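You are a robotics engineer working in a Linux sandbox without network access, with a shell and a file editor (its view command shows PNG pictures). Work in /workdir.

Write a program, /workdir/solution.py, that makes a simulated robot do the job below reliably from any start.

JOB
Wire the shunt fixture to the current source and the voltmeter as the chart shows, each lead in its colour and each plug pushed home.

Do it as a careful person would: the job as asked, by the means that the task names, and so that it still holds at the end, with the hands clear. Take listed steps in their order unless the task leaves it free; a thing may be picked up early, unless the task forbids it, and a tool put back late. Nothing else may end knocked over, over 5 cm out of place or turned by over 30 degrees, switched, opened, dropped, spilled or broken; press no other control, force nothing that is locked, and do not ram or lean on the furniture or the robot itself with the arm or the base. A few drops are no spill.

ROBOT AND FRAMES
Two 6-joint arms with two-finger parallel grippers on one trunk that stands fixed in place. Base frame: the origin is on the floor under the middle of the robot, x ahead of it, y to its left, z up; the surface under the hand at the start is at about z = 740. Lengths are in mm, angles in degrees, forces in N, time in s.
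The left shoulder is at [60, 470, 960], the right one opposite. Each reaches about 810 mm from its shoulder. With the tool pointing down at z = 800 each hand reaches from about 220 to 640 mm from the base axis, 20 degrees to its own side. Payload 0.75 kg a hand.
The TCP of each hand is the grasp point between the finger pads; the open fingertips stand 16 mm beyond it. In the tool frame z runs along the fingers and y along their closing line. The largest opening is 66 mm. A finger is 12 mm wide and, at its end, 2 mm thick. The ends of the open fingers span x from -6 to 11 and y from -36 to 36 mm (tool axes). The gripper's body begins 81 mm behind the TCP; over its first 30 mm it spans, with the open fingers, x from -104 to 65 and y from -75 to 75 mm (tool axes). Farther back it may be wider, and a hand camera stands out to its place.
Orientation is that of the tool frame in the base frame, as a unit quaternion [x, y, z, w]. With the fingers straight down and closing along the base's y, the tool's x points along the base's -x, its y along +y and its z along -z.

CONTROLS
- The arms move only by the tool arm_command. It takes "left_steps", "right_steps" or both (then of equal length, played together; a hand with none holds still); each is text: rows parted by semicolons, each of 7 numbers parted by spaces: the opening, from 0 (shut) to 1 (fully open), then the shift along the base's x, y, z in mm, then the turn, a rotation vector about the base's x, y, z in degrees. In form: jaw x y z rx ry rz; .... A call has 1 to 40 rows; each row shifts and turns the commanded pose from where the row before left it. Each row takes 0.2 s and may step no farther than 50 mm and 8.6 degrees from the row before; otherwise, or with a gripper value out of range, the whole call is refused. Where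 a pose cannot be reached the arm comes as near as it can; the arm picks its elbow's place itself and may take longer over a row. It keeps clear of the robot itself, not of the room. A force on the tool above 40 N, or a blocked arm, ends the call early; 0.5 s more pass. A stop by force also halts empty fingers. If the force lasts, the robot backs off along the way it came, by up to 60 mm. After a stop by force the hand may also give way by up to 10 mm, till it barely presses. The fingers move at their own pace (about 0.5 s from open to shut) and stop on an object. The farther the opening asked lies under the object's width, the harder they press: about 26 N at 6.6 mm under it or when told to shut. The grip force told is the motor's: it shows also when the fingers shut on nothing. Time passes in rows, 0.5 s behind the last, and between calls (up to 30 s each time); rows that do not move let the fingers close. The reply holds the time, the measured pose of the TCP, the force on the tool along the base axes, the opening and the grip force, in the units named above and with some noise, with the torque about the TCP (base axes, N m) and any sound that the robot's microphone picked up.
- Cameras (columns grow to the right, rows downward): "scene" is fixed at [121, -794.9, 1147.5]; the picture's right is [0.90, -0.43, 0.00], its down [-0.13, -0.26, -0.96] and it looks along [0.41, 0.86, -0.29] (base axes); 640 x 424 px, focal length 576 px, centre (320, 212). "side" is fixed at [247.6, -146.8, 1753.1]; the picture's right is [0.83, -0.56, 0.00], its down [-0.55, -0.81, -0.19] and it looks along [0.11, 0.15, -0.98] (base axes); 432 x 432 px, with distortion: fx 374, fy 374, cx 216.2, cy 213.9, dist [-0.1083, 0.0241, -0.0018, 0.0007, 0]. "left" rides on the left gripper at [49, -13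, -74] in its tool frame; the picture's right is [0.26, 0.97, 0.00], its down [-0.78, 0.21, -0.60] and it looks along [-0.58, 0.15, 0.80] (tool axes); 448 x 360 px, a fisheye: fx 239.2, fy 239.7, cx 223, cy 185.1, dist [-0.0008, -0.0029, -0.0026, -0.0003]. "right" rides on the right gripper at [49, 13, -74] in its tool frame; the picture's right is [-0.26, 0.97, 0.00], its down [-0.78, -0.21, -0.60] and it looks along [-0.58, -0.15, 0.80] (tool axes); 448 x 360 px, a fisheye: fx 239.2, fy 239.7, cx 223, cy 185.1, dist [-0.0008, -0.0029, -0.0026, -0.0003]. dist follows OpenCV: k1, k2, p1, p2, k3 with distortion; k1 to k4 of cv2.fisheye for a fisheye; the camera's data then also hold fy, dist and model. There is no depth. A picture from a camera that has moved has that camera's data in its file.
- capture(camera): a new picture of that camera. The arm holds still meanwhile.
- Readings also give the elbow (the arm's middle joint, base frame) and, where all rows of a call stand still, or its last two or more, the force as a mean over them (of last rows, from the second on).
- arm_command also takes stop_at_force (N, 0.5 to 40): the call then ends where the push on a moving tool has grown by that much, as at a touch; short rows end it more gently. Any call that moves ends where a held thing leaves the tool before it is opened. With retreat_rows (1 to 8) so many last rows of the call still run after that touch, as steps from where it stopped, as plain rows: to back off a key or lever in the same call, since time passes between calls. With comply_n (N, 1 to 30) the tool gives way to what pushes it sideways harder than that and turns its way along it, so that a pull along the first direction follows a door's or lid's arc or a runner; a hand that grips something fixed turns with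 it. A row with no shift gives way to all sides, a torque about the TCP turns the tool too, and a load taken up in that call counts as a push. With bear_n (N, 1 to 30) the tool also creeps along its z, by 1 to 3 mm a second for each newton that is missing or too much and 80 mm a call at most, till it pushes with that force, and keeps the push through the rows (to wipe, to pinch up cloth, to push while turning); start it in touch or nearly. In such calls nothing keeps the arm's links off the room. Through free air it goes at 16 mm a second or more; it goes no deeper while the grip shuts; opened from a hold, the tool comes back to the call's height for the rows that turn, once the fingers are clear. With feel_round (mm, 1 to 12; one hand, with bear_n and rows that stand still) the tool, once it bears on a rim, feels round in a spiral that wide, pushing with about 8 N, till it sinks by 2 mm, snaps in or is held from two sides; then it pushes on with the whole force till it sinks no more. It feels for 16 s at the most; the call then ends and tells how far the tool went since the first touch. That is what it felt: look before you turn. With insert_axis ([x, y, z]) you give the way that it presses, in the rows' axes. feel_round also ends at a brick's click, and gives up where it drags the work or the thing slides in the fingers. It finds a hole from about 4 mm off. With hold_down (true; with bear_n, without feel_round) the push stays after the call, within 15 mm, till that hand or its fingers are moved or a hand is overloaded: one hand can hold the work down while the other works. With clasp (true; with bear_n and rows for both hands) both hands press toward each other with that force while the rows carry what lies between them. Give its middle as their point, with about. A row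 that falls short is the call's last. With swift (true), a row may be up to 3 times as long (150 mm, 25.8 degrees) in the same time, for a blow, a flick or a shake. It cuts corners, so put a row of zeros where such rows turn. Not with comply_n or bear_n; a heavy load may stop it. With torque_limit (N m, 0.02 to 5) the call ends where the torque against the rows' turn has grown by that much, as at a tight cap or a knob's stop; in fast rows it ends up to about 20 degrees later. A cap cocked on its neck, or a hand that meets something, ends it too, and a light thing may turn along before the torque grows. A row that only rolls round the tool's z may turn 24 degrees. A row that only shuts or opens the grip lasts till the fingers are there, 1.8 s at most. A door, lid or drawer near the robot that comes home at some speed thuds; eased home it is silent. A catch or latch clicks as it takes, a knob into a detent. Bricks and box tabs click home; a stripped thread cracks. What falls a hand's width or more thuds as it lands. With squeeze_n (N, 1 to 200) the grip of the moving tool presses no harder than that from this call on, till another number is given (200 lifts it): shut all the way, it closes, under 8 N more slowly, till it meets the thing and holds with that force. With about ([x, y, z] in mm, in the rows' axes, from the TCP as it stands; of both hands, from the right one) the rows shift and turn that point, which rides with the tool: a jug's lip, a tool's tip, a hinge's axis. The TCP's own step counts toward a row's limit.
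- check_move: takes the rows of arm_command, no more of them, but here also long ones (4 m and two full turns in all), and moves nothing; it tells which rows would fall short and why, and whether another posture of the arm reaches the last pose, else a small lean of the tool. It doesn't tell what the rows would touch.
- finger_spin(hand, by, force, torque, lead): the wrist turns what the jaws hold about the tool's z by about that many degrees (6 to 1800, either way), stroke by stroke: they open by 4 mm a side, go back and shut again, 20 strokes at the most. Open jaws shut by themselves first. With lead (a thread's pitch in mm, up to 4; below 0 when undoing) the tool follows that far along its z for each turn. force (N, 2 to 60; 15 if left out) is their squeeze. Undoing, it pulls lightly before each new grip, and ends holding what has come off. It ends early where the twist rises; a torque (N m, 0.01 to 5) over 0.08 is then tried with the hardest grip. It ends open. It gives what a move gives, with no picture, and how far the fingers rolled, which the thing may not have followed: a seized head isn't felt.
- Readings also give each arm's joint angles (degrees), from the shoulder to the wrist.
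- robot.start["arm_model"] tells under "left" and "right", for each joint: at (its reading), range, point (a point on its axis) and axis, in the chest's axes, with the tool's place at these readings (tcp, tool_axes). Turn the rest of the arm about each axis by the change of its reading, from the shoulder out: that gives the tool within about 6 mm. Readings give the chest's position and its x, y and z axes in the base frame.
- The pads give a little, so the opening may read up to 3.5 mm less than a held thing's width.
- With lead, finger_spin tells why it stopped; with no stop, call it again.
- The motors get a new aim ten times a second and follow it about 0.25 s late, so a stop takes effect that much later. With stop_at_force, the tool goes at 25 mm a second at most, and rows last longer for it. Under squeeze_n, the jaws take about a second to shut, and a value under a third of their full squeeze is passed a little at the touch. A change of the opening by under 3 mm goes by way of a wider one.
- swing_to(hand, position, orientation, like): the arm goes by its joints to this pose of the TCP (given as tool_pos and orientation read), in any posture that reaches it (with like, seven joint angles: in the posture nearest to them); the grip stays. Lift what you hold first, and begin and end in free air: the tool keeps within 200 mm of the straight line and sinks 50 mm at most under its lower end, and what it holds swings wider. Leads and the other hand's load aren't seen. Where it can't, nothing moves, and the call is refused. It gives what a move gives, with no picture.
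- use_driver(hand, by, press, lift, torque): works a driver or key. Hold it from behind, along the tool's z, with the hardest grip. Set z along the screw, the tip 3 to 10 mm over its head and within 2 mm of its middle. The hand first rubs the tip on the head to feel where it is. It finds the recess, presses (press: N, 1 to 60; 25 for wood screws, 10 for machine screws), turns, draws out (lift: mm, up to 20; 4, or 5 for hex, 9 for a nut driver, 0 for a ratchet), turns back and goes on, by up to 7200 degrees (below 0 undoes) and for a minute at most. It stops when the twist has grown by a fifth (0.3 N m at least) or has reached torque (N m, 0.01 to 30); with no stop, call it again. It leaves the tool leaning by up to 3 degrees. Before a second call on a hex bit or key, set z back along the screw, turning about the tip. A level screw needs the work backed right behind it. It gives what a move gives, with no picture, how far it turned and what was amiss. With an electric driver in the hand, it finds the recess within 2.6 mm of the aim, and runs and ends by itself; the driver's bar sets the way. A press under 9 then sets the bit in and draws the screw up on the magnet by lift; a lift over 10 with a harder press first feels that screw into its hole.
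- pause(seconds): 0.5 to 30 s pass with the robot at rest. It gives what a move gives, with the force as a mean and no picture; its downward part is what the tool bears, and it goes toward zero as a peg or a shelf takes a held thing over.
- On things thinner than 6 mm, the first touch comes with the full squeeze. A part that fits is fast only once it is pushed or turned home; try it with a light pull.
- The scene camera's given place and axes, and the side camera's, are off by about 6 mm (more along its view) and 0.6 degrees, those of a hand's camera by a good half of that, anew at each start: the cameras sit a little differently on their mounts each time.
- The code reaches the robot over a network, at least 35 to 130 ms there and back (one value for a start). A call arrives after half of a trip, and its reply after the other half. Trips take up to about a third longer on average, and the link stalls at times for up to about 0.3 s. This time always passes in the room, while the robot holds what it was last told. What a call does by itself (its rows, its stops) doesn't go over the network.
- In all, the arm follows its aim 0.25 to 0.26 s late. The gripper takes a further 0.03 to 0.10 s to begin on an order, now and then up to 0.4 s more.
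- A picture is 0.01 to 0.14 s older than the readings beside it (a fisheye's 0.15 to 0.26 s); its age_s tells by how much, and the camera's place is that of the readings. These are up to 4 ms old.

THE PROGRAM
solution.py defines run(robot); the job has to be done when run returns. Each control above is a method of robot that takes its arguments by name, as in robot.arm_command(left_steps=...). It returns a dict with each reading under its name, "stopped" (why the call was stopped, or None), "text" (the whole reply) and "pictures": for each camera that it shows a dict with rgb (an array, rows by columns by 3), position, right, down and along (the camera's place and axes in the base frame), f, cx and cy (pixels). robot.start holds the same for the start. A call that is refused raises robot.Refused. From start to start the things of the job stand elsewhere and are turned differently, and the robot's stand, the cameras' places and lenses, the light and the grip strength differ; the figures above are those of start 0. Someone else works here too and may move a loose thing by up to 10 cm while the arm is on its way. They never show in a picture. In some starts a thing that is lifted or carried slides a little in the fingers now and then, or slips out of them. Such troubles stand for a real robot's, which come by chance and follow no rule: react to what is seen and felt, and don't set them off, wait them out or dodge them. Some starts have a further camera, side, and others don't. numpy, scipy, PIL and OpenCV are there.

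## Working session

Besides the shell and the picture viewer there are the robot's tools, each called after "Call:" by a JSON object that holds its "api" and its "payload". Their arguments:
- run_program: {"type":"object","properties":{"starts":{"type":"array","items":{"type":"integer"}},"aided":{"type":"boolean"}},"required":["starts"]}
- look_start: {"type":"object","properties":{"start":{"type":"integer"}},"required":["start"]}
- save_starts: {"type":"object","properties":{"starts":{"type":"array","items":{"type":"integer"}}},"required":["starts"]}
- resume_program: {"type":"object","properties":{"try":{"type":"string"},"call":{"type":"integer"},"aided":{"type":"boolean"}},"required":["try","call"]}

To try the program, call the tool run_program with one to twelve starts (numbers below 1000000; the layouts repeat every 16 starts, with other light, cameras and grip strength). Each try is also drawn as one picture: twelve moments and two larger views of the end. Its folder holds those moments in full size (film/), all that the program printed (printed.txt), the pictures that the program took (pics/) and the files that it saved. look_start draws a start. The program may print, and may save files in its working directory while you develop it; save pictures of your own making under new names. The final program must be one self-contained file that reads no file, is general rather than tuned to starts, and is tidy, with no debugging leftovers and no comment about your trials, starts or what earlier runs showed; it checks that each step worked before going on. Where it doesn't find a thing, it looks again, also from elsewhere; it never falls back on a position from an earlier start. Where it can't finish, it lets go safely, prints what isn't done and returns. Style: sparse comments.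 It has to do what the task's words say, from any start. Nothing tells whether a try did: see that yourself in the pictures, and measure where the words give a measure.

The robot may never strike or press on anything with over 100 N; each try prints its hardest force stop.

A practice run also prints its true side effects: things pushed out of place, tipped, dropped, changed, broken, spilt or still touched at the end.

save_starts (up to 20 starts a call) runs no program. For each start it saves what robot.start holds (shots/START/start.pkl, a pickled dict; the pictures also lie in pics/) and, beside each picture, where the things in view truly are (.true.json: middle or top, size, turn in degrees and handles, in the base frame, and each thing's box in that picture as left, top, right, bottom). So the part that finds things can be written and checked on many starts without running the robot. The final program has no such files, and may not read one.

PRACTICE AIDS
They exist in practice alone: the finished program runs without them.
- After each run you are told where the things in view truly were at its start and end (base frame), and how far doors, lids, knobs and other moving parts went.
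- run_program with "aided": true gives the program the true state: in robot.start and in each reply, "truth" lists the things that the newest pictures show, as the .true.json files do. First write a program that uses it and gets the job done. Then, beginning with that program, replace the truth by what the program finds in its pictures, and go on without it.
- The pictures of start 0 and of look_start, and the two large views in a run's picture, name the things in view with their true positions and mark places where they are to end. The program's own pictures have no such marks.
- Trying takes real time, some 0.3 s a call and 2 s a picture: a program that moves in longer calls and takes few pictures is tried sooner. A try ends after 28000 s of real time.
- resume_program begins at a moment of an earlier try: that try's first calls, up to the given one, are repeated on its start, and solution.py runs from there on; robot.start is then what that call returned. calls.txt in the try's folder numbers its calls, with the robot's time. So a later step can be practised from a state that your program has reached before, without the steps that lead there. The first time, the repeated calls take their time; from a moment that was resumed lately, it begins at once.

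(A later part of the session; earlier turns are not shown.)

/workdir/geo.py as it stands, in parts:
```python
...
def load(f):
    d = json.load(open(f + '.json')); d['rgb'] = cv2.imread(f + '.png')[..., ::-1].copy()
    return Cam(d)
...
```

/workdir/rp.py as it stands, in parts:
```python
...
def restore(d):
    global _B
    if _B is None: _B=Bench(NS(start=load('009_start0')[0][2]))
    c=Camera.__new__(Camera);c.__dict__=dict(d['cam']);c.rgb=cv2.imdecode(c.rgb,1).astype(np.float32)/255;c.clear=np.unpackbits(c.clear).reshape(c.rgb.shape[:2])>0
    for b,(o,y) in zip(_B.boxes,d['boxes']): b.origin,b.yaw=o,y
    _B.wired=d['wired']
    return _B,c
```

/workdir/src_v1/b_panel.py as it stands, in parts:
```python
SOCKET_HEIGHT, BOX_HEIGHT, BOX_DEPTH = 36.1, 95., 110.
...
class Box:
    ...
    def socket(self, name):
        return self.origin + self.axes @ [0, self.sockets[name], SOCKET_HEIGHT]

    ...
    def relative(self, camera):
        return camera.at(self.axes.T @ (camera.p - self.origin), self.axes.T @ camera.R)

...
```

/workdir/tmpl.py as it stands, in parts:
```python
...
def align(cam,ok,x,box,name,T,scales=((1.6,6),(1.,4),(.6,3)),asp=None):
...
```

```bash
cd /workdir && cat src/a_base.py src/b_panel.py src/z_dev.py
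```

```text
"""Wire the shunt fixture to the current source and the voltmeter.

Units are mm, degrees and N. All seeing is done with the two hand cameras.
"""
import collections
import contextlib
import copy
import functools
import itertools
import operator

import cv2
import numpy as np
from scipy.ndimage import map_coordinates
from scipy.optimize import least_squares
from scipy.spatial.transform import Rotation

CHART = {'red': ('PLUS', 'A'), 'blue': ('C', 'COM'), 'yellow': ('B', 'VOLTS'), 'black': ('MINUS', 'D')}
COLOUR = {name: colour for colour, names in CHART.items() for name in names}
MATE = {name: other for names in CHART.values() for name, other in (names, names[::-1])}
TABLE, OPEN = 740., 66.
UP = np.array([0., 0., 1.])
first, second = operator.itemgetter(0), operator.itemgetter(1)

# A plug along its axis, from the middle of its body: half length, radius, neck, pin and cable.
BODY, RADIUS = 15.3, 5.93
NECK, NECK_RADII = 25.5, (4.35, 2.85)
TIP, PIN_RADIUS, CABLE_RADIUS = 30.2, 1.9, 1.9
SEATED, CABLE_LENGTH = 16.3, 355.


def unit(v):
    return v / np.linalg.norm(v, axis=-1, keepdims=True)


def turn(vector):
    return Rotation.from_rotvec(vector, degrees=True).as_matrix()


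def turn_of(matrix):
    return Rotation.from_matrix(matrix).as_rotvec(degrees=True)


def heading(yaw, pitch=0.):
    y, p = np.radians(yaw), np.radians(pitch)
    return np.stack([np.cos(y) * np.cos(p), np.sin(y) * np.cos(p), np.sin(p) + 0 * y], -1)


def bearing(v):
    return np.degrees(np.arctan2(v[1], v[0]))


def tool_axes(pitch=0., yaw=0., roll=0.):
    """Fingers down, leaning forward by pitch and to the left by roll."""
    return Rotation.from_euler('ZXY', [yaw, roll, -pitch], degrees=True).as_matrix() @ np.diag([-1., 1., -1.])


def lattice(*axes):
    return np.stack(np.meshgrid(*axes, indexing='ij'), -1).reshape(-1, len(axes))


def blur(image, sigma):
    return cv2.GaussianBlur(image, (0, 0), sigma)


def sample(image, pixels):
    return map_coordinates(image, [pixels[..., 1], pixels[..., 0]], order=1, mode='nearest')


def grow(mask, pixels):
    return cv2.dilate(mask.astype(np.uint8), np.ones((2 * pixels + 1,) * 2, np.uint8)) > 0


class Camera:
    """A fisheye picture and the pose (p, R) it was taken from; clear marks the pixels of use."""

    def __init__(self, picture):
        self.rgb = np.asarray(picture['rgb'], np.float32) / 255
        self.p = np.array(picture['position'], float)
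        self.R = Rotation.from_matrix(np.array([picture[k] for k in ('right', 'down', 'along')]).T).as_matrix()
        self.focal = np.array([picture['f'], picture['fy']])
        self.centre = np.array([picture['cx'], picture['cy']])
        self.dist = picture['dist']
        v, u = np.indices(self.rgb.shape[:2])
        self.clear = np.hypot(u - picture['cx'], v - picture['cy']) < 1.015 * picture['f']

    def at(self, p, R):
        other = copy.copy(self)
        other.p, other.R = p, R
        return other

    def nudged(self, x):
        return self.at(self.p + x[:3], turn(x[3:]) @ self.R)

    def project(self, points):
        v = (np.asarray(points, float) - self.p) @ self.R
        r = np.hypot(v[..., 0], v[..., 1]) + 1e-9
        angle = np.arctan2(r, v[..., 2])
        angle = angle * np.polyval([*self.dist[3::-1], 1], angle ** 2)
        return v[..., :2] * (angle / r)[..., None] * self.focal + self.centre

    def unwarp(self, points):
        """The colours at a grid of points in space, and where they are to be seen."""
        uv = self.project(points).astype(np.float32)
        seen = cv2.remap(self.clear.astype(np.float32), uv, None, cv2.INTER_LINEAR) > .99
        return cv2.remap(self.rgb, uv, None, cv2.INTER_LINEAR), seen

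    def silhouette(self, solids):
        """Mask of convex solids, each given by points."""
        mask = np.zeros(self.clear.shape, np.uint8)
        for points in solids:
            uv = np.clip(self.project(points).reshape(-1, 2), -2000, 2000)
            cv2.fillConvexPoly(mask, cv2.convexHull(uv.round().astype(np.int32)), 1)
        return mask > 0

    def without(self, solids, margin=2):
        other = copy.copy(self)
        other.clear = self.clear & ~grow(self.silhouette(solids), margin)
        return other


# Sections of a finger: distance from its end, front x, back x, and y beyond half the gap
# (inner front, inner back, outer).
FINGER = np.array([[0, -1.2, 8.4, 0, 0, 2.4], [25, -10.3, 13.5, 2.5, 2.5, 12.9], [44, -17, 17.3, 4.4, 5.9, 21],
                   [50.5, -18.7, 16.5, 4.8, 7.3, 30], [58, -21, 24, 5.4, 6.1, 31], [69, -23.7, 26, 6.3, 11, 29],
                   [76, -22.3, 18, 6, 12, 30], [110, -47, 18, -27, 6, 33]])
FINGER_END = 16.


def finger_solids(gap, side):
    corners = np.stack([np.c_[FINGER[:, i], side * (gap / 2 + FINGER[:, j]), FINGER_END - FINGER[:, 0]]
                        for i, j in ((1, 3), (2, 4), (2, 5), (1, 5))], 1)
    rings = np.concatenate([corners, (corners + np.roll(corners, 1, 1)) / 2], 1)
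    return [np.vstack(pair) for pair in zip(rings, rings[1:])]


def fit_mount(camera, gap):
    """Correct a camera's pose in the tool frame by the outline of the open fingers; also tell the fit's quality."""
    points, normals = [], []
    for side in (-1, 1):
        front, back, end = np.linspace(3, 58, 14), np.linspace(3, 46, 14), np.linspace(.3, 6.9, 6)
        for edge, outward in (
                (np.c_[-1.2 - .364 * front, side * (gap / 2 + .1 * front), FINGER_END - front], [-1, 0, 0]),
                (np.c_[8.4 + .203 * back, side * (gap / 2 + 2.4 + .419 * back), FINGER_END - back], [1, side, 0]),
                (np.c_[end, np.full(6, side * (gap / 2 + .1)), np.full(6, FINGER_END)], [0, 0, 1])):
            uv = camera.project(edge)
            normal = unit(np.gradient(uv, axis=0))[:, ::-1] * [1, -1]
            points.append(edge)
            normals.append(normal * np.sign(((camera.project(edge + np.multiply(outward, .3)) - uv) * normal).sum()))
    points, normals = np.vstack(points), np.vstack(normals)
    grey = camera.rgb.mean(2)
    shifts = lattice(*[np.arange(-10, 10.1, .7)] * 2, np.arange(-21, 21.1, 1.5)) @ camera.R.T
    uv, soft = camera.project(points - shifts[:, None]), blur(np.sqrt(grey), 1.5)
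    contrast = np.clip(sample(soft, uv + 2 * normals) - sample(soft, uv - 2 * normals), -.1, .2)
    x, grey = np.r_[shifts[contrast.mean(1).argmax()], 0, 0, 0], blur(grey, .8)
    for reach in (5, 3, 2):
        steps = np.arange(-reach, reach + .01, .1)
        uv = camera.nudged(x).project(points)[:, None] + steps[:, None] * normals[:, None]
        slope = sample(grey, uv + .8 * normals[:, None]) - sample(grey, uv - .8 * normals[:, None])
        found, weight = uv[np.arange(len(uv)), slope.argmax(1)], np.clip(slope.max(1) / .08, 0, 1)

        def misfit(x):
            return ((camera.nudged(x).project(points) - found) * normals).sum(1)

        x = least_squares(lambda x: np.r_[misfit(x) * weight, x * [.1, .1, .1, 1, 1, 1]], x,
                          loss='soft_l1', f_scale=.4).x
    return camera.nudged(x), np.mean(weight * (np.abs(misfit(x)) < .6))


SOCKET_HEIGHT, BOX_HEIGHT, BOX_DEPTH = 36.1, 95., 110.
LETTER_WIDTH = {'I': .278, ' ': .278, 'M': .833, 'O': .778, **dict.fromkeys('FLT', .611),
                **dict.fromkeys('EPSVX', .667)}
SIDE_BEARING = {'I': (.06, .06), **dict.fromkeys('HMNU', (.06, .06)), **dict.fromkeys('COS', (.03, .03)),
                **dict.fromkeys('ATVX', (.01, .01))}


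def local_contrast(rgb, mask, fine, coarse):
    weight = mask.astype(np.float32)[..., None]
    fine, coarse = (blur(rgb * weight, s) / (blur(weight, s)[..., None] + 1e-4) for s in (fine, coarse))
    return (fine - coarse) / (coarse + .04) * weight


class Box:
    """An instrument: the design of its front and where it stands.

    The box's own frame lies on the table under the middle of the front, x into the box and y to the left.
    """

    def __init__(self, title, width, paint, ink, rings, meter):
        self.title, self.width, self.meter = title, width, meter
        self.sockets = {name: 38. * ((len(rings) - 1) / 2 - i) for i, name in enumerate(rings)}
        self.origin, self.yaw = None, 0.
        self.design = self.draw(paint, ink, rings)

    def draw(self, paint, ink, rings):
        image = np.full((int(BOX_HEIGHT * 10), int(self.width * 10), 3), paint, np.float32)

        def pixel(y, z):
            return int(round((self.width / 2 - y) * 10)), int(round((BOX_HEIGHT - z) * 10))

        def write(text, y, z, size, room):
            advance = np.array([LETTER_WIDTH.get(letter, .722) - .074 * text.startswith('LT', i)
                                for i, letter in enumerate(text)])
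            size = min(size, room / advance.sum())
            for letter, left in zip(text, y + size * (advance.sum() / 2 - np.cumsum(advance) + advance)):
                if letter == ' ':
                    continue
                glyph = np.zeros((300, 300), np.uint8)
                u, v, w, h = cv2.boundingRect(cv2.putText(glyph, letter, (30, 240), cv2.FONT_HERSHEY_SIMPLEX, 8, 1, 42))
                before, after = SIDE_BEARING.get(letter, (.06, .04))
                u0, v0 = pixel(left - before * size, z + .367 * size)
                u1, v1 = pixel(left - (LETTER_WIDTH.get(letter, .722) - after) * size, z - .367 * size)
                image[v0:v1, u0:u1][cv2.resize(glyph[v:v + h, u:u + w], (u1 - u0, v1 - v0)) > 0] = ink

        write(self.title, 0, 86.4, 11.4, 110.4)
        for y, z in itertools.product((5.75 - self.width / 2, self.width / 2 - 5.75), (8.9, 89.2)):
            cv2.circle(image, pixel(y, z), 20, (135, 142, 158), -1)
        for name, y in self.sockets.items():
            write(name, y + .15, 51.45, 10.77, 31.3)
            rim = ink if self.meter else rings[name]
            for radius, colour in ((87, rim), (82, rings[name]), (32, (115, 118, 128)), (21, (30, 30, 32))):
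                cv2.circle(image, pixel(y, SOCKET_HEIGHT), radius, colour, -1)
        if self.meter:
            for left, right, bottom, top, colour in ((53.9, -21.7, 60, 78.5, (105, 115, 125)),
                                                     (53.3, -21.1, 60.6, 77.9, (30, 32, 36)),
                                                     (-29.8, -40.7, 63.7, 74.6, (115, 128, 150)),
                                                     (-44.6, -55.5, 63.7, 74.6, (160, 112, 48))):
                cv2.rectangle(image, pixel(left, top), pixel(right, bottom), colour, -1)
        return image / 255

    @property
    def axes(self):
        return turn([0, 0, self.yaw])

    def socket(self, name):
        return self.origin + self.axes @ [0, self.sockets[name], SOCKET_HEIGHT]

    def solid(self):
        corners = lattice([0, BOX_DEPTH], np.linspace(-.5, .5, 7) * self.width, [0, BOX_HEIGHT])
        return self.origin + corners @ self.axes.T

    def holds(self, points, margin):
        """Whether any point lies in the box, or in the blocks on top of the shunt."""
        x, y, z = ((points - self.origin) @ self.axes).T
        top = BOX_HEIGHT + np.where((x > 12) & (np.abs(y) < 58) & (not self.meter), 15, 0)
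        return np.any((x > -margin) & (x < BOX_DEPTH) & (np.abs(y) < self.width / 2 + margin) & (z < top + margin))

    def front(self, step, side=0, over=0):
        """A grid of points over the front, wider by side and taller by over, in the box's frame."""
        y = self.width / 2 + side - step * (np.arange(round((self.width + 2 * side) / step)) + .5)
        z = BOX_HEIGHT + over - step * (np.arange(round((BOX_HEIGHT + 2 * over) / step)) + .5)
        return np.stack(np.broadcast_arrays(0., y, z[:, None]), -1)

    def template(self, step):
        points = self.front(step)
        y, z = points[..., 1], points[..., 2]
        matt = (np.abs(y) < self.width / 2 - 2.8) & (z > 6) & (z < BOX_HEIGHT - 2.8)
        if self.meter:
            matt &= ~((np.abs(y - 16) < 35) & (np.abs(z - 69.2) < 6.3))
        return points, cv2.resize(self.design, y.shape[::-1], interpolation=cv2.INTER_AREA), matt

    def relative(self, camera):
        return camera.at(self.axes.T @ (camera.p - self.origin), self.axes.T @ camera.R)

    def place(self, camera, relative):
        """Stand the box where a camera that has this pose in the box's frame sees it."""
        self.yaw = turn_of(camera.R @ relative.R.T)[2]
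        middle = camera.p + camera.R @ relative.R.T @ (UP * SOCKET_HEIGHT - relative.p)
        self.origin = np.r_[middle[:2], TABLE]

    def search(self, camera, yaws, rolls):
        """Look for the front anywhere ahead; give the camera's pose in the box's frame and the match."""
        step, side, over = 2., 120, 36
        _, design, matt = self.template(step)
        design = local_contrast(design, matt, .8, 3.5).mean(2)
        points, matt = self.front(step, side, over), matt.astype(np.float32)
        best, found = 0, None

        def correlate(image, kernel):
            return cv2.matchTemplate(image, kernel, cv2.TM_CCORR)

        for distance, yaw, roll in itertools.product(np.geomspace(80, 340, 31), yaws, rolls):
            trial = camera.at(np.array([-distance, 0, camera.p[2] - TABLE]),
                              turn([0, 0, -yaw]) @ turn([roll, 0, 0]) @ camera.R)
            rgb, seen = trial.unwarp(points)
            image = local_contrast(rgb, seen, .6, 3.5).mean(2)
            covered = np.maximum(correlate(seen.astype(np.float32), design ** 2), 0) / (design ** 2).sum()
            energy = np.maximum(correlate(image ** 2, matt), 0) + .1
            score = correlate(image, design) / np.sqrt(energy * (covered + .2)) * (covered > .45)
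            if score.max() > best:
                row, column = np.unravel_index(score.argmax(), score.shape)
                best, found = score.max(), trial.nudged(np.array([0, column * step - side, row * step - over, 0, 0, 0]))
        return self.align(found, 15, 6) if found else (camera, 0.)

    def align(self, camera, shift, tilt, slide=0., blurs=(2.5, 1.4, .7)):
        """Refine a camera's pose in the box's frame and tell the match.

        The camera's own pose is known to about shift and tilt; the box may have slid on the table by about slide.
        """
        slides = slide * np.vstack([np.eye(6)[:2], np.r_[np.radians(np.cross(UP, camera.p)), UP] / 2])
        prior = np.linalg.inv(np.diag(np.repeat([shift, tilt], 3) ** 2.) + slides.T @ slides)
        x, match = np.zeros(6), 0.
        for fine in blurs:
            step = max(fine * .6, .5)
            points, design, matt = self.template(step)
            scales = fine / step, (2 + 2 * fine) / step
            design = blur(design, .0022 * np.linalg.norm(camera.p - UP * 50) / step)
            for _ in range(5):
                now = camera.nudged(x)
                rgb, seen = now.unwarp(points)
                seen &= matt
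                inner = ~grow(~seen, 1)
                if inner.sum() * step ** 2 < 300:
                    return camera, 0.
                image, model = (local_contrast(a, seen, *scales) for a in (rgb, design))
                gain = (image * model)[inner].sum() / (model ** 2)[inner].sum()
                if gain < .1:
                    return camera, 0.
                down, across = (g[inner] for g in np.gradient((image / gain + model) / 2, step, axis=(0, 1)))
                ray = (points[inner] - now.p)[:, None]
                slope = np.stack([(across * ray[..., 1] + down * ray[..., 2]) / ray[..., 0], -across, -down], -1)
                jacobian = np.concatenate([slope, np.radians(np.cross(ray, slope))], -1).reshape(-1, 6)
                error = (image / gain - model)[inner]
                noise = .7 * model[inner].std()
                trust = 1 / (1 + blur(((image / gain - model) ** 2).mean(2), 1)[inner] / noise ** 2)
                weighted = jacobian.T * np.repeat(trust, 3) * step ** 2 / (noise ** 2 * 12 * fine)
                change = np.linalg.solve(weighted @ jacobian + prior, weighted @ error.ravel() - prior @ x)
                x = np.r_[x[:3] + change[:3], turn_of(turn(change[3:]) @ turn(x[3:]))]
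                a, b = (v[inner] * trust[:, None] ** .5 for v in (image, model))
                match = (a * b).sum() / np.sqrt((a * a).sum() * (b * b).sum())
                if np.abs(change).max() < .05 * fine:
                    break
        return camera.nudged(x), match


def instruments():
    red, black, green, light = (160, 55, 58), (54, 56, 58), (55, 130, 85), (178, 190, 202)
    return [Box('CURRENT SOURCE', 135, (62, 70, 86), light, {'EARTH': green, 'MINUS': black, 'PLUS': red}, True),
            Box('SHUNT FIXTURE', 155, (184, 191, 192), (35, 36, 40), dict.fromkeys('ABCD', (156, 168, 188)), False),
            Box('BENCH VOLTMETER', 135, (50, 95, 104), light, {'VOLTS': red, 'COM': black, 'AMPS': red}, True)]




import pickle as _pickle, time as _time, traceback as _tb
np.set_printoptions(precision=2, suppress=True, linewidth=250, legacy='1.25')
_OUT = None
_LOG = []
_TRUE = {}
_COUNT = []
_CUT = 1


def say(*a):
    print(len(_LOG) - 1, *a, file=_OUT, flush=True)
    if a[0] == 'SETBACK':
        _COUNT.append(1)
        if len(_COUNT) == _CUT: raise RuntimeError('cut')


def heard():
    return [l for l in _LOG[-1][2]['text'].split('\n') if not l.startswith(('left', 'right', 'chest', 't:'))]


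def truth(name):
    i = [n for n, v in (('current source', 'EARTH MINUS PLUS'), ('shunt fixture', 'A B C D'), ('bench voltmeter', 'VOLTS COM AMPS')) if name in v.split()][0]
    if i not in _TRUE: return ''
    b = _TRUE[i]; R = turn(UP * (b['yaw'] + 90)); y = {'MINUS': 0, 'PLUS': -38, 'A': 57, 'B': 19, 'C': -19, 'D': -57, 'VOLTS': 38, 'COM': 0}[name]
    S = np.r_[b['centre'][:2], 776.1] + R @ [-55, y, 0]
    col = [c for c in CHART if name in CHART[c]][0]
    P = [t for t in _LOG[-1][2].get('truth') or [] if t['name'] == col + ' banana plug']
    if not P: return 'T none'
    t = min(P, key=lambda t: np.linalg.norm(t['centre'] - S))
    return 'T %s yaw %.0f tilt %s box %s' % (((t['centre'] - S) @ R).round(1), (t['yaw'] - b['yaw'] + 90) % 180 - 90, t['tilt'], b['centre'][:2])


def compare(found, wanted):
    seen = {}
    for e in _LOG[-12:]:
        for c in CHART:
            P = [t for t in e[2].get('truth') or [] if t['name'] == c + ' banana plug' and t['centre'][2] < 770]
            for t in P:
                seen.setdefault(c, [])
                seen[c] = [u for u in seen[c] if np.linalg.norm(np.subtract(u['centre'], t['centre'])) > 8] + [t]
    out = []
    for c in CHART:
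        if not wanted[c]: continue
        T = list(seen.get(c, []))
        for i, (x, q) in enumerate(found[c]):
            m = [t for t in T if np.linalg.norm(t['centre'][:2] - x[:2]) < 13]
            if m: T.remove(m[0])
            out.append('%s%s(%.0f,%.0f,%.0f q%.2f%s)' % (c[:3], '' if i < len(wanted[c]) else '-extra', x[0], x[1], x[3], q, '' if m or not seen else ' FALSE'))
        out += ['%s MISSED%s yaw %s tilt %s' % (c, t['centre'], t['yaw'], t['tilt']) for t in T]
    return ' '.join(out)


class _Logged:
    def __init__(self, robot):
        self._r, self.start, self.Refused = robot, robot.start, robot.Refused
        self._note('start', {}, robot.start)

    def _note(self, name, kw, o):
        o = dict(o); o['pictures'] = {k: dict(p, rgb=cv2.imencode('.png', np.ascontiguousarray(p['rgb']))[1]) for k, p in (o.get('pictures') or {}).items()}
        _LOG.append((name, kw, o))
        for t in o.get('truth') or []: _TRUE[t['name']] = t

    def __getattr__(self, name):
        def call(**kw):
            o = getattr(self._r, name)(**kw); self._note(name, kw, o); return o
        return call


_run = run


def run(robot):
    global _OUT
    _OUT = open('out.txt', 'w'); t0, c0 = _time.time(), _time.process_time()
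    try:
        _run(_Logged(robot))
    except Exception:
        say(_tb.format_exc()); print(_tb.format_exc()[-600:])
    finally:
        say('real', _time.time() - t0, 'cpu', _time.process_time() - c0, 'pictures', sum(e[0] == 'capture' for e in _LOG))
        _pickle.dump(_LOG, open('log.pkl', 'wb'))
```

```bash
cd /workdir && sed -n 510,522p src/e_job.py; cat src/d_arm.py; cat t57.py; cat t60.py; cat t58.py; ls /tmp/*.pkl; cat rp.py
```

```text
        if arm.gap < LEAD_GAP[0]:
            raise Setback(f'the {colour} lead slipped out')
        if held[0] < BODY:
            cover = overlaid(self.inspect(arm.look(), colour, fresh=True), colour, self.held)
            say('cover', cover, 'TRAPPED' * int(cover > 11))  #D
            if cover > 11 and self.attempts[self.socket] < 3:
                return False
        self.bad_grasps.pop()
        return held[0] < BODY

    def pick(self, arm, plug, colour):
        """Take a lying plug by its body if that is free and in reach, or else by its neck or cable."""
        plug, table = self.hover(arm, plug, colour)
class Setback(Exception):
    """A step did not work; the job goes on from a fresh look."""


class Chain:
    """Kinematics of an arm's six moving joints."""
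    USED = [0, 1, 3, 4, 5, 6]

    def __init__(self, start, side):
        model = start['arm_model'][side]
        chest, axes = np.array(start['chest position']), np.array(start['chest axes'])
        self.zero, self.range = (np.array(model[k], float)[self.USED] for k in ('at', 'range'))
        self.points = chest + np.array(model['point'])[self.USED] @ axes
        self.axes = unit(np.array(model['axis'])[self.USED] @ axes)
        self.tcp = chest + np.array(model['tcp']) @ axes
        self.tool = Rotation.from_matrix((np.array(model['tool_axes']) @ axes).T).as_matrix()

    def forward(self, q):
        """Position, axes and Jacobian (per degree) of the tool."""
        R, t, points, axes = np.eye(3), np.zeros(3), [], []
        for point, axis, step in zip(self.points, self.axes, turn(self.axes * (q - self.zero)[:, None])):
            points.append(R @ point + t)
            axes.append(R @ axis)
            R, t = R @ step, t + R @ (point - step @ point)
        p, axes = R @ self.tcp + t, np.array(axes)
        return p, R @ self.tool, np.hstack([np.radians(np.cross(axes, p - points)), axes]).T

    def inverse(self, p, R, q):
        for _ in range(40):
            at, axes, jacobian = self.forward(q)
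            step = np.linalg.solve(jacobian, np.r_[p - at, turn_of(R @ axes.T)])
            q = q + step * min(1, 15 / (np.abs(step).max() + 1e-9))
            if np.abs(step).max() < 1e-3:
                break
        return q

    def slack(self, p, R):
        """How far the arm is from being stretched straight, with the tool there."""
        shoulder, elbow, wrist = self.points[[1, 2, 4]]
        length = np.linalg.norm(elbow - shoulder) + np.linalg.norm(wrist - elbow)
        return length - np.linalg.norm(p + R @ self.tool.T @ (wrist - self.tcp) - shoulder, axis=-1)

    def reaches(self, p, R, slack, margin):
        if self.slack(p, R) < slack:
            return False
        q = self.inverse(p, R, self.zero)
        return np.linalg.norm(self.forward(q)[0] - p) < 1 and np.all((q[:, None] - self.range) * [1, -1] > margin)


class Arm:
    """An arm whose true joint angles are its readings q plus offset; aim is what it was last told."""
    PLAY = np.array([.16, .94, .45, .12, .18, .1])
    STIFFNESS = np.array([1.25, 5, 3, 1, 2.2, .17])

    def __init__(self, robot, side):
        self.robot, self.side, self.sign = robot, side, 1 if side == 'left' else -1
        self.chain = Chain(robot.start, side)
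        self.offset, self.strain, self.opening, self.heard = np.zeros(6), np.zeros(6), OPEN, ''
        self.read(robot.start)
        self.aim = self.q
        camera, (p, R) = Camera(robot.start['pictures'][side]), self.pose
        self.mount = camera.at(R.T @ (camera.p - p), R.T @ camera.R)

    def read(self, reply):
        p, quaternion, angles, self.gap = (reply[f'{self.side}_{name}'] for name in
                                           ('tool_pos', 'orientation', 'joint angles', 'finger_gap'))
        self.q = self.chain.inverse(p, Rotation.from_quat(quaternion).as_matrix(), np.array(angles)[Chain.USED])
        self.force = np.array(reply.get(self.side + '_mean force', reply[self.side + '_wrist_force']))  #D

    @property
    def pose(self):
        return self.chain.forward(self.q + self.offset)[:2]

    def joints(self, p, R):
        q = self.chain.inverse(p, R, self.q + self.offset)
        if np.linalg.norm(self.chain.forward(q)[0] - p) > 1:
            raise Setback(f'a pose is beyond the reach of the {self.side} arm')
        return q - self.offset

    def command(self, aim, ease=(.25, .12, .05, 0)):
        """Go straight to a new aim, slowing down by the shares in ease."""
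        (a, A, _), (b, B, _) = self.chain.forward(self.aim), self.chain.forward(aim)
        shift, twist = b - a, turn_of(B @ A.T)
        count = int(max(np.linalg.norm(shift) / 30, np.linalg.norm(twist) / 8)) + 1
        shares = np.r_[np.ones(count), ease] / (count + sum(ease))
        text = '; '.join(' '.join(f'{value:.4f}' for value in (self.opening / OPEN, *share * shift, *share * twist))
                         for share in shares)
        try:
            reply = self.robot.arm_command(**{self.side + '_steps': text})
        except self.robot.Refused as refusal:
            raise Setback(f'a move of the {self.side} arm was refused: {refusal}') from None
        self.read(reply)
        self.aim = aim
        self.heard += reply.get('heard') or ''
        if reply.get('heard'):  #D
            say('heard', reply['heard'])  #D
        if reply['stopped']:
            self.aim = self.q
            raise Setback(f"the {self.side} arm was stopped: {reply['stopped']}")

    def press(self, p, R):
        """One straight move, aimed beyond its goal by the joints' play, which is returned."""
        (at, axes), goal = self.pose, self.joints(p, R)
        way = np.linalg.solve(self.chain.forward(goal)[2], np.r_[p - at, turn_of(R @ axes.T)])
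        lag, play = self.aim - self.q, np.sign(way) * self.PLAY
        self.command(goal + lag + np.clip(np.abs(way) / .12, 0, 1) * (play - lag))
        return play

    def ease_off(self):
        self.command(self.q + np.clip(self.aim - self.q, -.6 * self.PLAY, .6 * self.PLAY))

    def step(self, p, R):
        """Like press, in free air: what the arm lags beyond the play is its strain, and stays made up for."""
        before = self.q
        play = self.press(p, R)
        lag = self.aim - self.q
        play = np.where(np.abs(self.q - before) > .2, play, np.clip(lag, -self.PLAY, self.PLAY))
        self.aim, self.strain = self.q + play, self.strain + lag - play
        return np.linalg.norm(self.pose[0] - p)

    @property
    def drag(self):
        """How far the strain holds the tool back, seen from above."""
        return np.linalg.norm(self.chain.forward(self.q)[2][:2] @ self.strain)

    def move(self, p, R):
        start, miss = self.pose, self.step(p, R)
        if miss > 12:  #D
            say('MOVE miss', self.pose[0] - p)  #D
        if miss > 9 and self.step(p, R) > 20:
            self.step(*start)
            raise Setback(f'something holds the {self.side} arm back')

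    def grip(self, opening):
        self.opening = opening
        self.command(self.aim, ease=(0, 0))

    def camera_at(self, q):
        p, R, _ = self.chain.forward(q + self.offset)
        return self.mount.at(p + R @ self.mount.p, R @ self.mount.R)

    def look(self):
        picture = Camera(self.robot.capture(camera=self.side)['pictures'][self.side])
        self.mount.rgb = picture.rgb
        fingers = finger_solids(self.gap, 1) + finger_solids(self.gap, -1)
        camera = self.camera_at(self.q)
        camera.clear = self.mount.without(fingers).clear
        return camera


def calibrate(arms, boxes, sightings):
    """Solve for the joints' offsets and the boxes' places from (arm, q, box, camera in the box's frame)."""
    spread, middle = np.tile([1.2, .5, .9, 2.6, 1.8, 3.6], 2), UP * 50

    def adopt(x):
        for arm, offset in zip(arms, x[:12].reshape(2, 6)):
            arm.offset = offset
        for box, place in zip(boxes, x[12:].reshape(-1, 3)):
            box.origin, box.yaw = np.r_[place[:2], TABLE], place[2]

    def misfit(x):
        adopt(x)
        rows = [x[:12] / spread / 2]
        for arm, q, box, seen in sightings:
            camera = box.relative(arm.camera_at(q))
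            R, noise = camera.R @ seen.R.T, np.linalg.norm(seen.p - middle) / 400
            rows += [(camera.p + R @ (middle - seen.p) - middle) / noise, turn_of(R) / (.7 * noise)]
        return np.concatenate(rows)

    guess = np.concatenate([arm.offset for arm in arms] + [[*box.origin[:2], box.yaw] for box in boxes])
    adopt(least_squares(misfit, guess, loss='soft_l1').x)


from rp import *
L,B,out=setup('023_start2007'); B.prepared=True; B.wired={'PLUS'}
print([ (a.side,a.mount.p) for a in B.arms])
box=B.box_of['A']; ims=[]
print([l for l in out.splitlines() if re.match(r'15[13] held',l)])
for i in (151,153):
    c=cam(L,B,i); B.held=np.array(re.search(r'^%d held \[(.*?)\]'%i,out,re.M)[1].split(),float)
    c=c.without(plug_solids(*B.plug_in_hand(), tail=40) + B.wired_plugs(), 3)
    g=box.relative(c)
    for bl in ((2.5,1.4,.7),(1.4,.7),(.7,)):
        s,m=box.align(g,3,.7,slide=3,blurs=bl); print(i,bl,m,s.p-g.p)
    for step in (1.5,.84,.5):
        pts,des,matt=box.template(step); rgb,seen=g.unwarp(pts); print(step,(seen&matt).sum()*step**2,(~grow(~(seen&matt),1)).sum()*step**2)
    ims+= [(c.rgb*(.4+.6*c.clear[...,None])*255).astype(np.uint8)[::-1,::-1].copy(), cv2.resize((np.vstack([rgb*(.4+.6*seen[...,None]),des*(.4+.6*seen[...,None])])*255).astype(np.uint8),(448,360))]
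mont(ims,2,'v/a.png',1.3,['']*4)
from rp import *
CK=pickle.load(open('/tmp/ck.pkl','rb'))
def fit(seen,box,name,hide,dx=0):
    f=PlugFinder(seen.without([(box.solid()-box.origin)@box.axes],1) if hide else seen,COLOUR[name])
    home=np.array([-SEATED+dx,box.sockets[name],SOCKET_HEIGHT,0,0])
    x=f.search(home,lattice(np.arange(-12,2.1,.5),[-.5,0,.5],[0],[0],[0]))
    x,q=f.refine(x,home,(10,.4,.2,1,.5)); return x[0]+SEATED,q
R=collections.defaultdict(list)
for d in CK:
    if d['name'] not in('MINUS','PLUS'): continue
    B,c=restore(d);box=B.box_of['MINUS'];seen=B.sight(box,c)
    if not seen: print('nosight',d['run']);continue
    key=(d['name'],'MINUS' in d['wired'])
    R[key].append([*fit(seen,box,'MINUS',0),*fit(seen,box,'MINUS',1),*fit(seen,box,'MINUS',1,5),d['T'][0]])
for k,v in R.items():
    v=np.array(v);print(k,len(v));print(np.percentile(v,[0,2,10,50,90,100],axis=0))
v=np.array(R[('MINUS',True)]);print(np.corrcoef(v[:,[0,2,6]].T))
for n in COLOUR: print(n,np.percentile([d['q'] for d in CK if d['name']==n],[0,10,50]))
from lg import *
import re
rows={}
for f in sorted(glob.glob('runs/0{14,16,17,18,20,23}_start*/out.txt'.replace('{14,16,17,18,20,23}','[12]?'))):
    run=f.split('/')[1]
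    if int(run[:3])<14: continue
    out=open(f).read()
    try: L=pickle.load(open(f.replace('out.txt','log.pkl'),'rb'))
    except Exception: continue
    s=L[0][2]; del L
    for p in s['pictures'].values(): p['rgb']=cv2.imdecode(p['rgb'],1)
    for side in('left','right'):
        m=re.findall(r'mount %s \[(.*?)\] \[(.*?)\] ([\d.]+)'%side,out)
        if not m: continue
        a=Arm(NS(start=s),side); d=np.array(m[-1][0].split(),float)
        rows[(int(run.split('start')[1]),side)]=np.r_[a.mount.p*[1,-a.sign,1],(a.mount.p+d)*[1,-a.sign,1],a.mount.focal[0],float(m[-1][2]),len(m)]
A=np.array(list(rows.values())); print(len(A)); print(A.mean(0));print(A.std(0));print(A.min(0));print(A.max(0))
for k in sorted(rows,key=lambda k:-rows[k][4])[:8]: print(k,rows[k])
pickle.dump(rows,open('mounts.pkl','wb'))
/tmp/ap.pkl
/tmp/ck.pkl
"""replay a logged run through the current code up to a call (the code must make the same calls)"""
from lg import *
import re
def setup(run):
    L=load(run); out=open(f'/workdir/runs/{run}/out.txt').read()
    global say
    B=Bench(NS(start=L[0][2]))
    for arm in B.arms:
        m=re.findall(r'mount %s \[(.*?)\] \[(.*?)\]'%arm.side,out)[-1]
        arm.mount=arm.mount.nudged(np.array((m[0]+' '+m[1]).split(),float))
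    l=[l for l in out.splitlines() if ' calibrated ' in l][0]
    arr=[np.array([float(v) for v in a.split(',')]) for a in re.findall(r'array\(\[(.*?)\]\)',l)]
    yaws=[float(v) for v in re.findall(r'\]\), (-?[\d.e-]+)\)',l)]
    for arm,o in zip(B.arms,arr[:2]): arm.offset=o
    for b,o,y in zip(B.boxes,arr[2:],yaws): b.origin,b.yaw=o,y
    return L,B,out
def cam(L,B,i):
    side=L[i][1]['camera'];arm=B.arms[side=='right']
    k=i-1
    while side+'_steps' not in L[k][1]: k-=1
    arm.read(L[k][2]);arm.robot=NS(capture=lambda camera:L[i][2]);B.arm=arm
    return arm.look()
def wired_at(out,i):
    return {m[2] for m in re.finditer(r'^(\d+) check (\w+)',out,re.M) if int(m[1])<=i}
_B=None
def restore(d):
    global _B
    if _B is None: _B=Bench(NS(start=load('009_start0')[0][2]))
    c=Camera.__new__(Camera);c.__dict__=dict(d['cam']);c.rgb=cv2.imdecode(c.rgb,1).astype(np.float32)/255;c.clear=np.unpackbits(c.clear).reshape(c.rgb.shape[:2])>0
    for b,(o,y) in zip(_B.boxes,d['boxes']): b.origin,b.yaw=o,y
    _B.wired=d['wired']
    return _B,c
```

```bash
cd /workdir && cat t59.py; cat mk_ck.py; cat lg.py; cat ed.py; cat sm.sh; ls runs | tail -40 | tr '\n' ' '
```

```text
from rp import *
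CK=pickle.load(open('/tmp/ck.pkl','rb'))
M=sorted([d for d in CK if d['name']=='MINUS'],key=lambda d:d['q'])
ims=[];lab=[]
for d in M[:3]+M[40:42]+M[-1:]:
    B,c=restore(d);box=B.box_of['MINUS'];seen=B.sight(box,c)
    f=PlugFinder(seen,'black');home=np.array([-SEATED,0,SOCKET_HEIGHT,0,0])
    u,v=seen.project(home[:3]).astype(int);S=3
    im=cv2.resize(np.clip(c.rgb**.7*255,0,255).astype(np.uint8),None,fx=S,fy=S,interpolation=cv2.INTER_CUBIC)
    for x,col in((home+[.5,0,0,0,0],(0,255,0)),(home+d['x'],(255,0,0))):
        for p in f.pixels(x,f.outline(x))[0]: cv2.circle(im,tuple(((p+.5)*S-.5).round().astype(int)),1,col,-1)
    ims.append(im[max(v-85,0)*S:(v+65)*S,(u-75)*S:(u+75)*S][::-1,::-1].copy());lab.append('%s %.2f'%(d['run'],d['q']))
mont(ims,3,'v/a.png',1,lab)
from rp import *
def pack(c):
    d=dict(c.__dict__); d['rgb']=cv2.imencode('.png',(c.rgb*255).round().astype(np.uint8))[1]; d['clear']=np.packbits(c.clear); return d
CK=[];AP=[]
for f in sorted(glob.glob('runs/0??_start*/log.pkl')):
    run=f.split('/')[1]
    if int(run[:3])<16: continue
    try: L,B,out=setup(run)
    except Exception as e: print(run,e); continue
    B.prepared=True; name=None; held=None
    for l in out.splitlines():
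        if m:=re.match(r'(\d+) sight ([A-Z ]+) \S+ (\S+) \[(.*?)\] (\S+)',l):
            b=[b for b in B.boxes if b.title==m[2]][0]
            if float(m[3])>.72: b.origin=b.origin+np.array(m[4].split(),float); b.yaw+=float(m[5])
        if m:=re.match(r'(\d+) ===== (\w+)',l): name=m[2]
        if m:=re.match(r'(\d+) held \[(.*?)\]',l): held=np.array(m[2].split(),float)
        if m:=re.match(r'(\d+) approach (\d+) roll (\S+) match (\S+) .*mouth \[(.*?)\]',l):
            c=cam(L,B,int(m[1])); B.held=held
            c=c.without(plug_solids(*B.plug_in_hand(), tail=40) + B.wired_plugs(), 3)
            AP.append(dict(run=run,i=int(m[1]),name=name,dist=int(m[2]),match=float(m[4]),mouth=np.array(m[5].split(),float),cam=pack(c),boxes=[(b.origin,b.yaw) for b in B.boxes],wired=set(B.wired),side=B.arm.side)) if int(m[2])>20 and int(run[:3])>17 else 0
        if m:=re.match(r'(\d+) check (\w+) \[(.*?)\] (\S+) T \[(.*?)\]',l):
            B.wired.add(m[2]); c=cam(L,B,int(m[1]))
            if m[2] in('MINUS','PLUS','D') or int(run[:3])==20 or float(m[5].split()[0])<-16:
                CK.append(dict(run=run,i=int(m[1]),name=m[2],x=np.array(m[3].split(),float),q=float(m[4]),T=np.array(m[5].split(),float),cam=pack(c),boxes=[(b.origin,b.yaw) for b in B.boxes],wired=set(B.wired)))
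    del L
pickle.dump(CK,open('/tmp/ck.pkl','wb'));pickle.dump(AP,open('/tmp/ap.pkl','wb'));print(len(CK),len(AP))
import pickle,glob,sys,time
exec(''.join(open(f).read() for f in sorted(glob.glob('/workdir/src/[a-y]*.py'))))
from mont import mont
from types import SimpleNamespace as NS
np.set_printoptions(precision=2, suppress=True, linewidth=220, legacy='1.25')
def load(run):
    L=pickle.load(open(f'/workdir/runs/{run}/log.pkl','rb'))
    for e in L:
        for p in e[2]['pictures'].values(): p['rgb']=cv2.imdecode(p['rgb'],1)
    return L
def joints(L,s):
    a=Arm(NS(start=L[0][2]),s);p,R=a.pose;out=[];qa=a.q
    for i,(n,kw,o) in enumerate(L):
        if n=='arm_command' and s+'_steps' in kw:
            rows=np.array([r.split() for r in kw[s+'_steps'].split(';')],float)
            for r in rows: p=p+r[1:4];R=turn(r[4:])@R
            q0=a.q;a.read(o);qa0=qa;qa=a.chain.inverse(p,R,a.q);out.append((i,a.q,a.q-q0,qa-a.q,qa-qa0))
    return out
def say(*a): pass
def truth(*a): return ''
def compare(*a): return ''
def sub(f,a,b):
    f='/workdir/src/'+f;s=open(f).read(); assert s.count(a)==1,(f,s.count(a),a); open(f,'w').write(s.replace(a,b))
def between(f,a,b,new):
    f='/workdir/src/'+f;s=open(f).read(); assert s.count(a)==1,(f,s.count(a),a); i=s.index(a); j=s.index(b,i+len(a)) if b else len(s); open(f,'w').write(s[:i]+new+s[j:])
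for f in $(ls -d runs/$1_start* | sort -t t -k3 -n); do echo -n "${f#*start}: "; grep -E '=====|RESEAT|SETBACK|REDO|slide out| grasp .*back [2-9][0-9]|DONE|Traceback|heard.*(pop|thud)' $f/out.txt | awk '/=====/{printf "%s:%s(%s%s) ", $1,$3, substr($(NF-1),1,1), substr($NF,1,1);next} /grasp cost/{printf "[tug%s] ",$8;next} /heard/{printf "[%s %s] ",$1,$3;next} {printf "[%s %s] ",$1,$2}'; echo; done
018_start71 018_start73 019_start34 020_start32 020_start33 020_start35 020_start40 020_start43 020_start44 020_start45 020_start46 020_start47 020_start68 020_start86 020_start87 021_start100 021_start101 021_start102 021_start103 021_start104 021_start105 021_start106 021_start107 021_start108 021_start109 021_start110 021_start111 022_start2000 022_start2001 022_start2002 022_start2003 022_start2004 022_start2005 022_start2006 022_start2007 022_start2009 022_start2010 022_start2012 022_start2014 023_start2007 
```

```bash
cd /workdir && cat > t61.py <<'E'
from rp import *
AP=pickle.load(open('/tmp/ap.pkl','rb'))
R=[]
t=time.time()
for d in AP:
    B,c=restore(d);box=B.box_of[d['name']];name=d['name']
    row=[d['dist']]
    for bl in((2.5,1.4,.7),(1.4,.7)):
        s,m=box.align(box.relative(c),3,.7,3,bl)
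        mouth=c.p+c.R@s.R.T@([0,box.sockets[name],SOCKET_HEIGHT]-s.p)-box.socket(name)
        row+=[m,*mouth]
    R.append(row)
    if min(row[1],row[5])<.8 or np.abs(np.subtract(row[2:5],row[6:9])).max()>1: print(d['run'],d['i'],name,d['side'],np.array(row))
R=np.array(R);print(len(R),time.time()-t)
for dist in(85,28):
    print(dist,np.percentile(R[R[:,0]==dist][:,[1,5]],[0,2,10,50],axis=0).T)
E
python3 t61.py
```

```text
389 75.67070269584656
85 [[0.81 0.87 0.92 0.95]
 [0.81 0.87 0.92 0.95]]
28 [[0.9  0.93 0.94 0.95]
 [0.9  0.93 0.94 0.95]]
```

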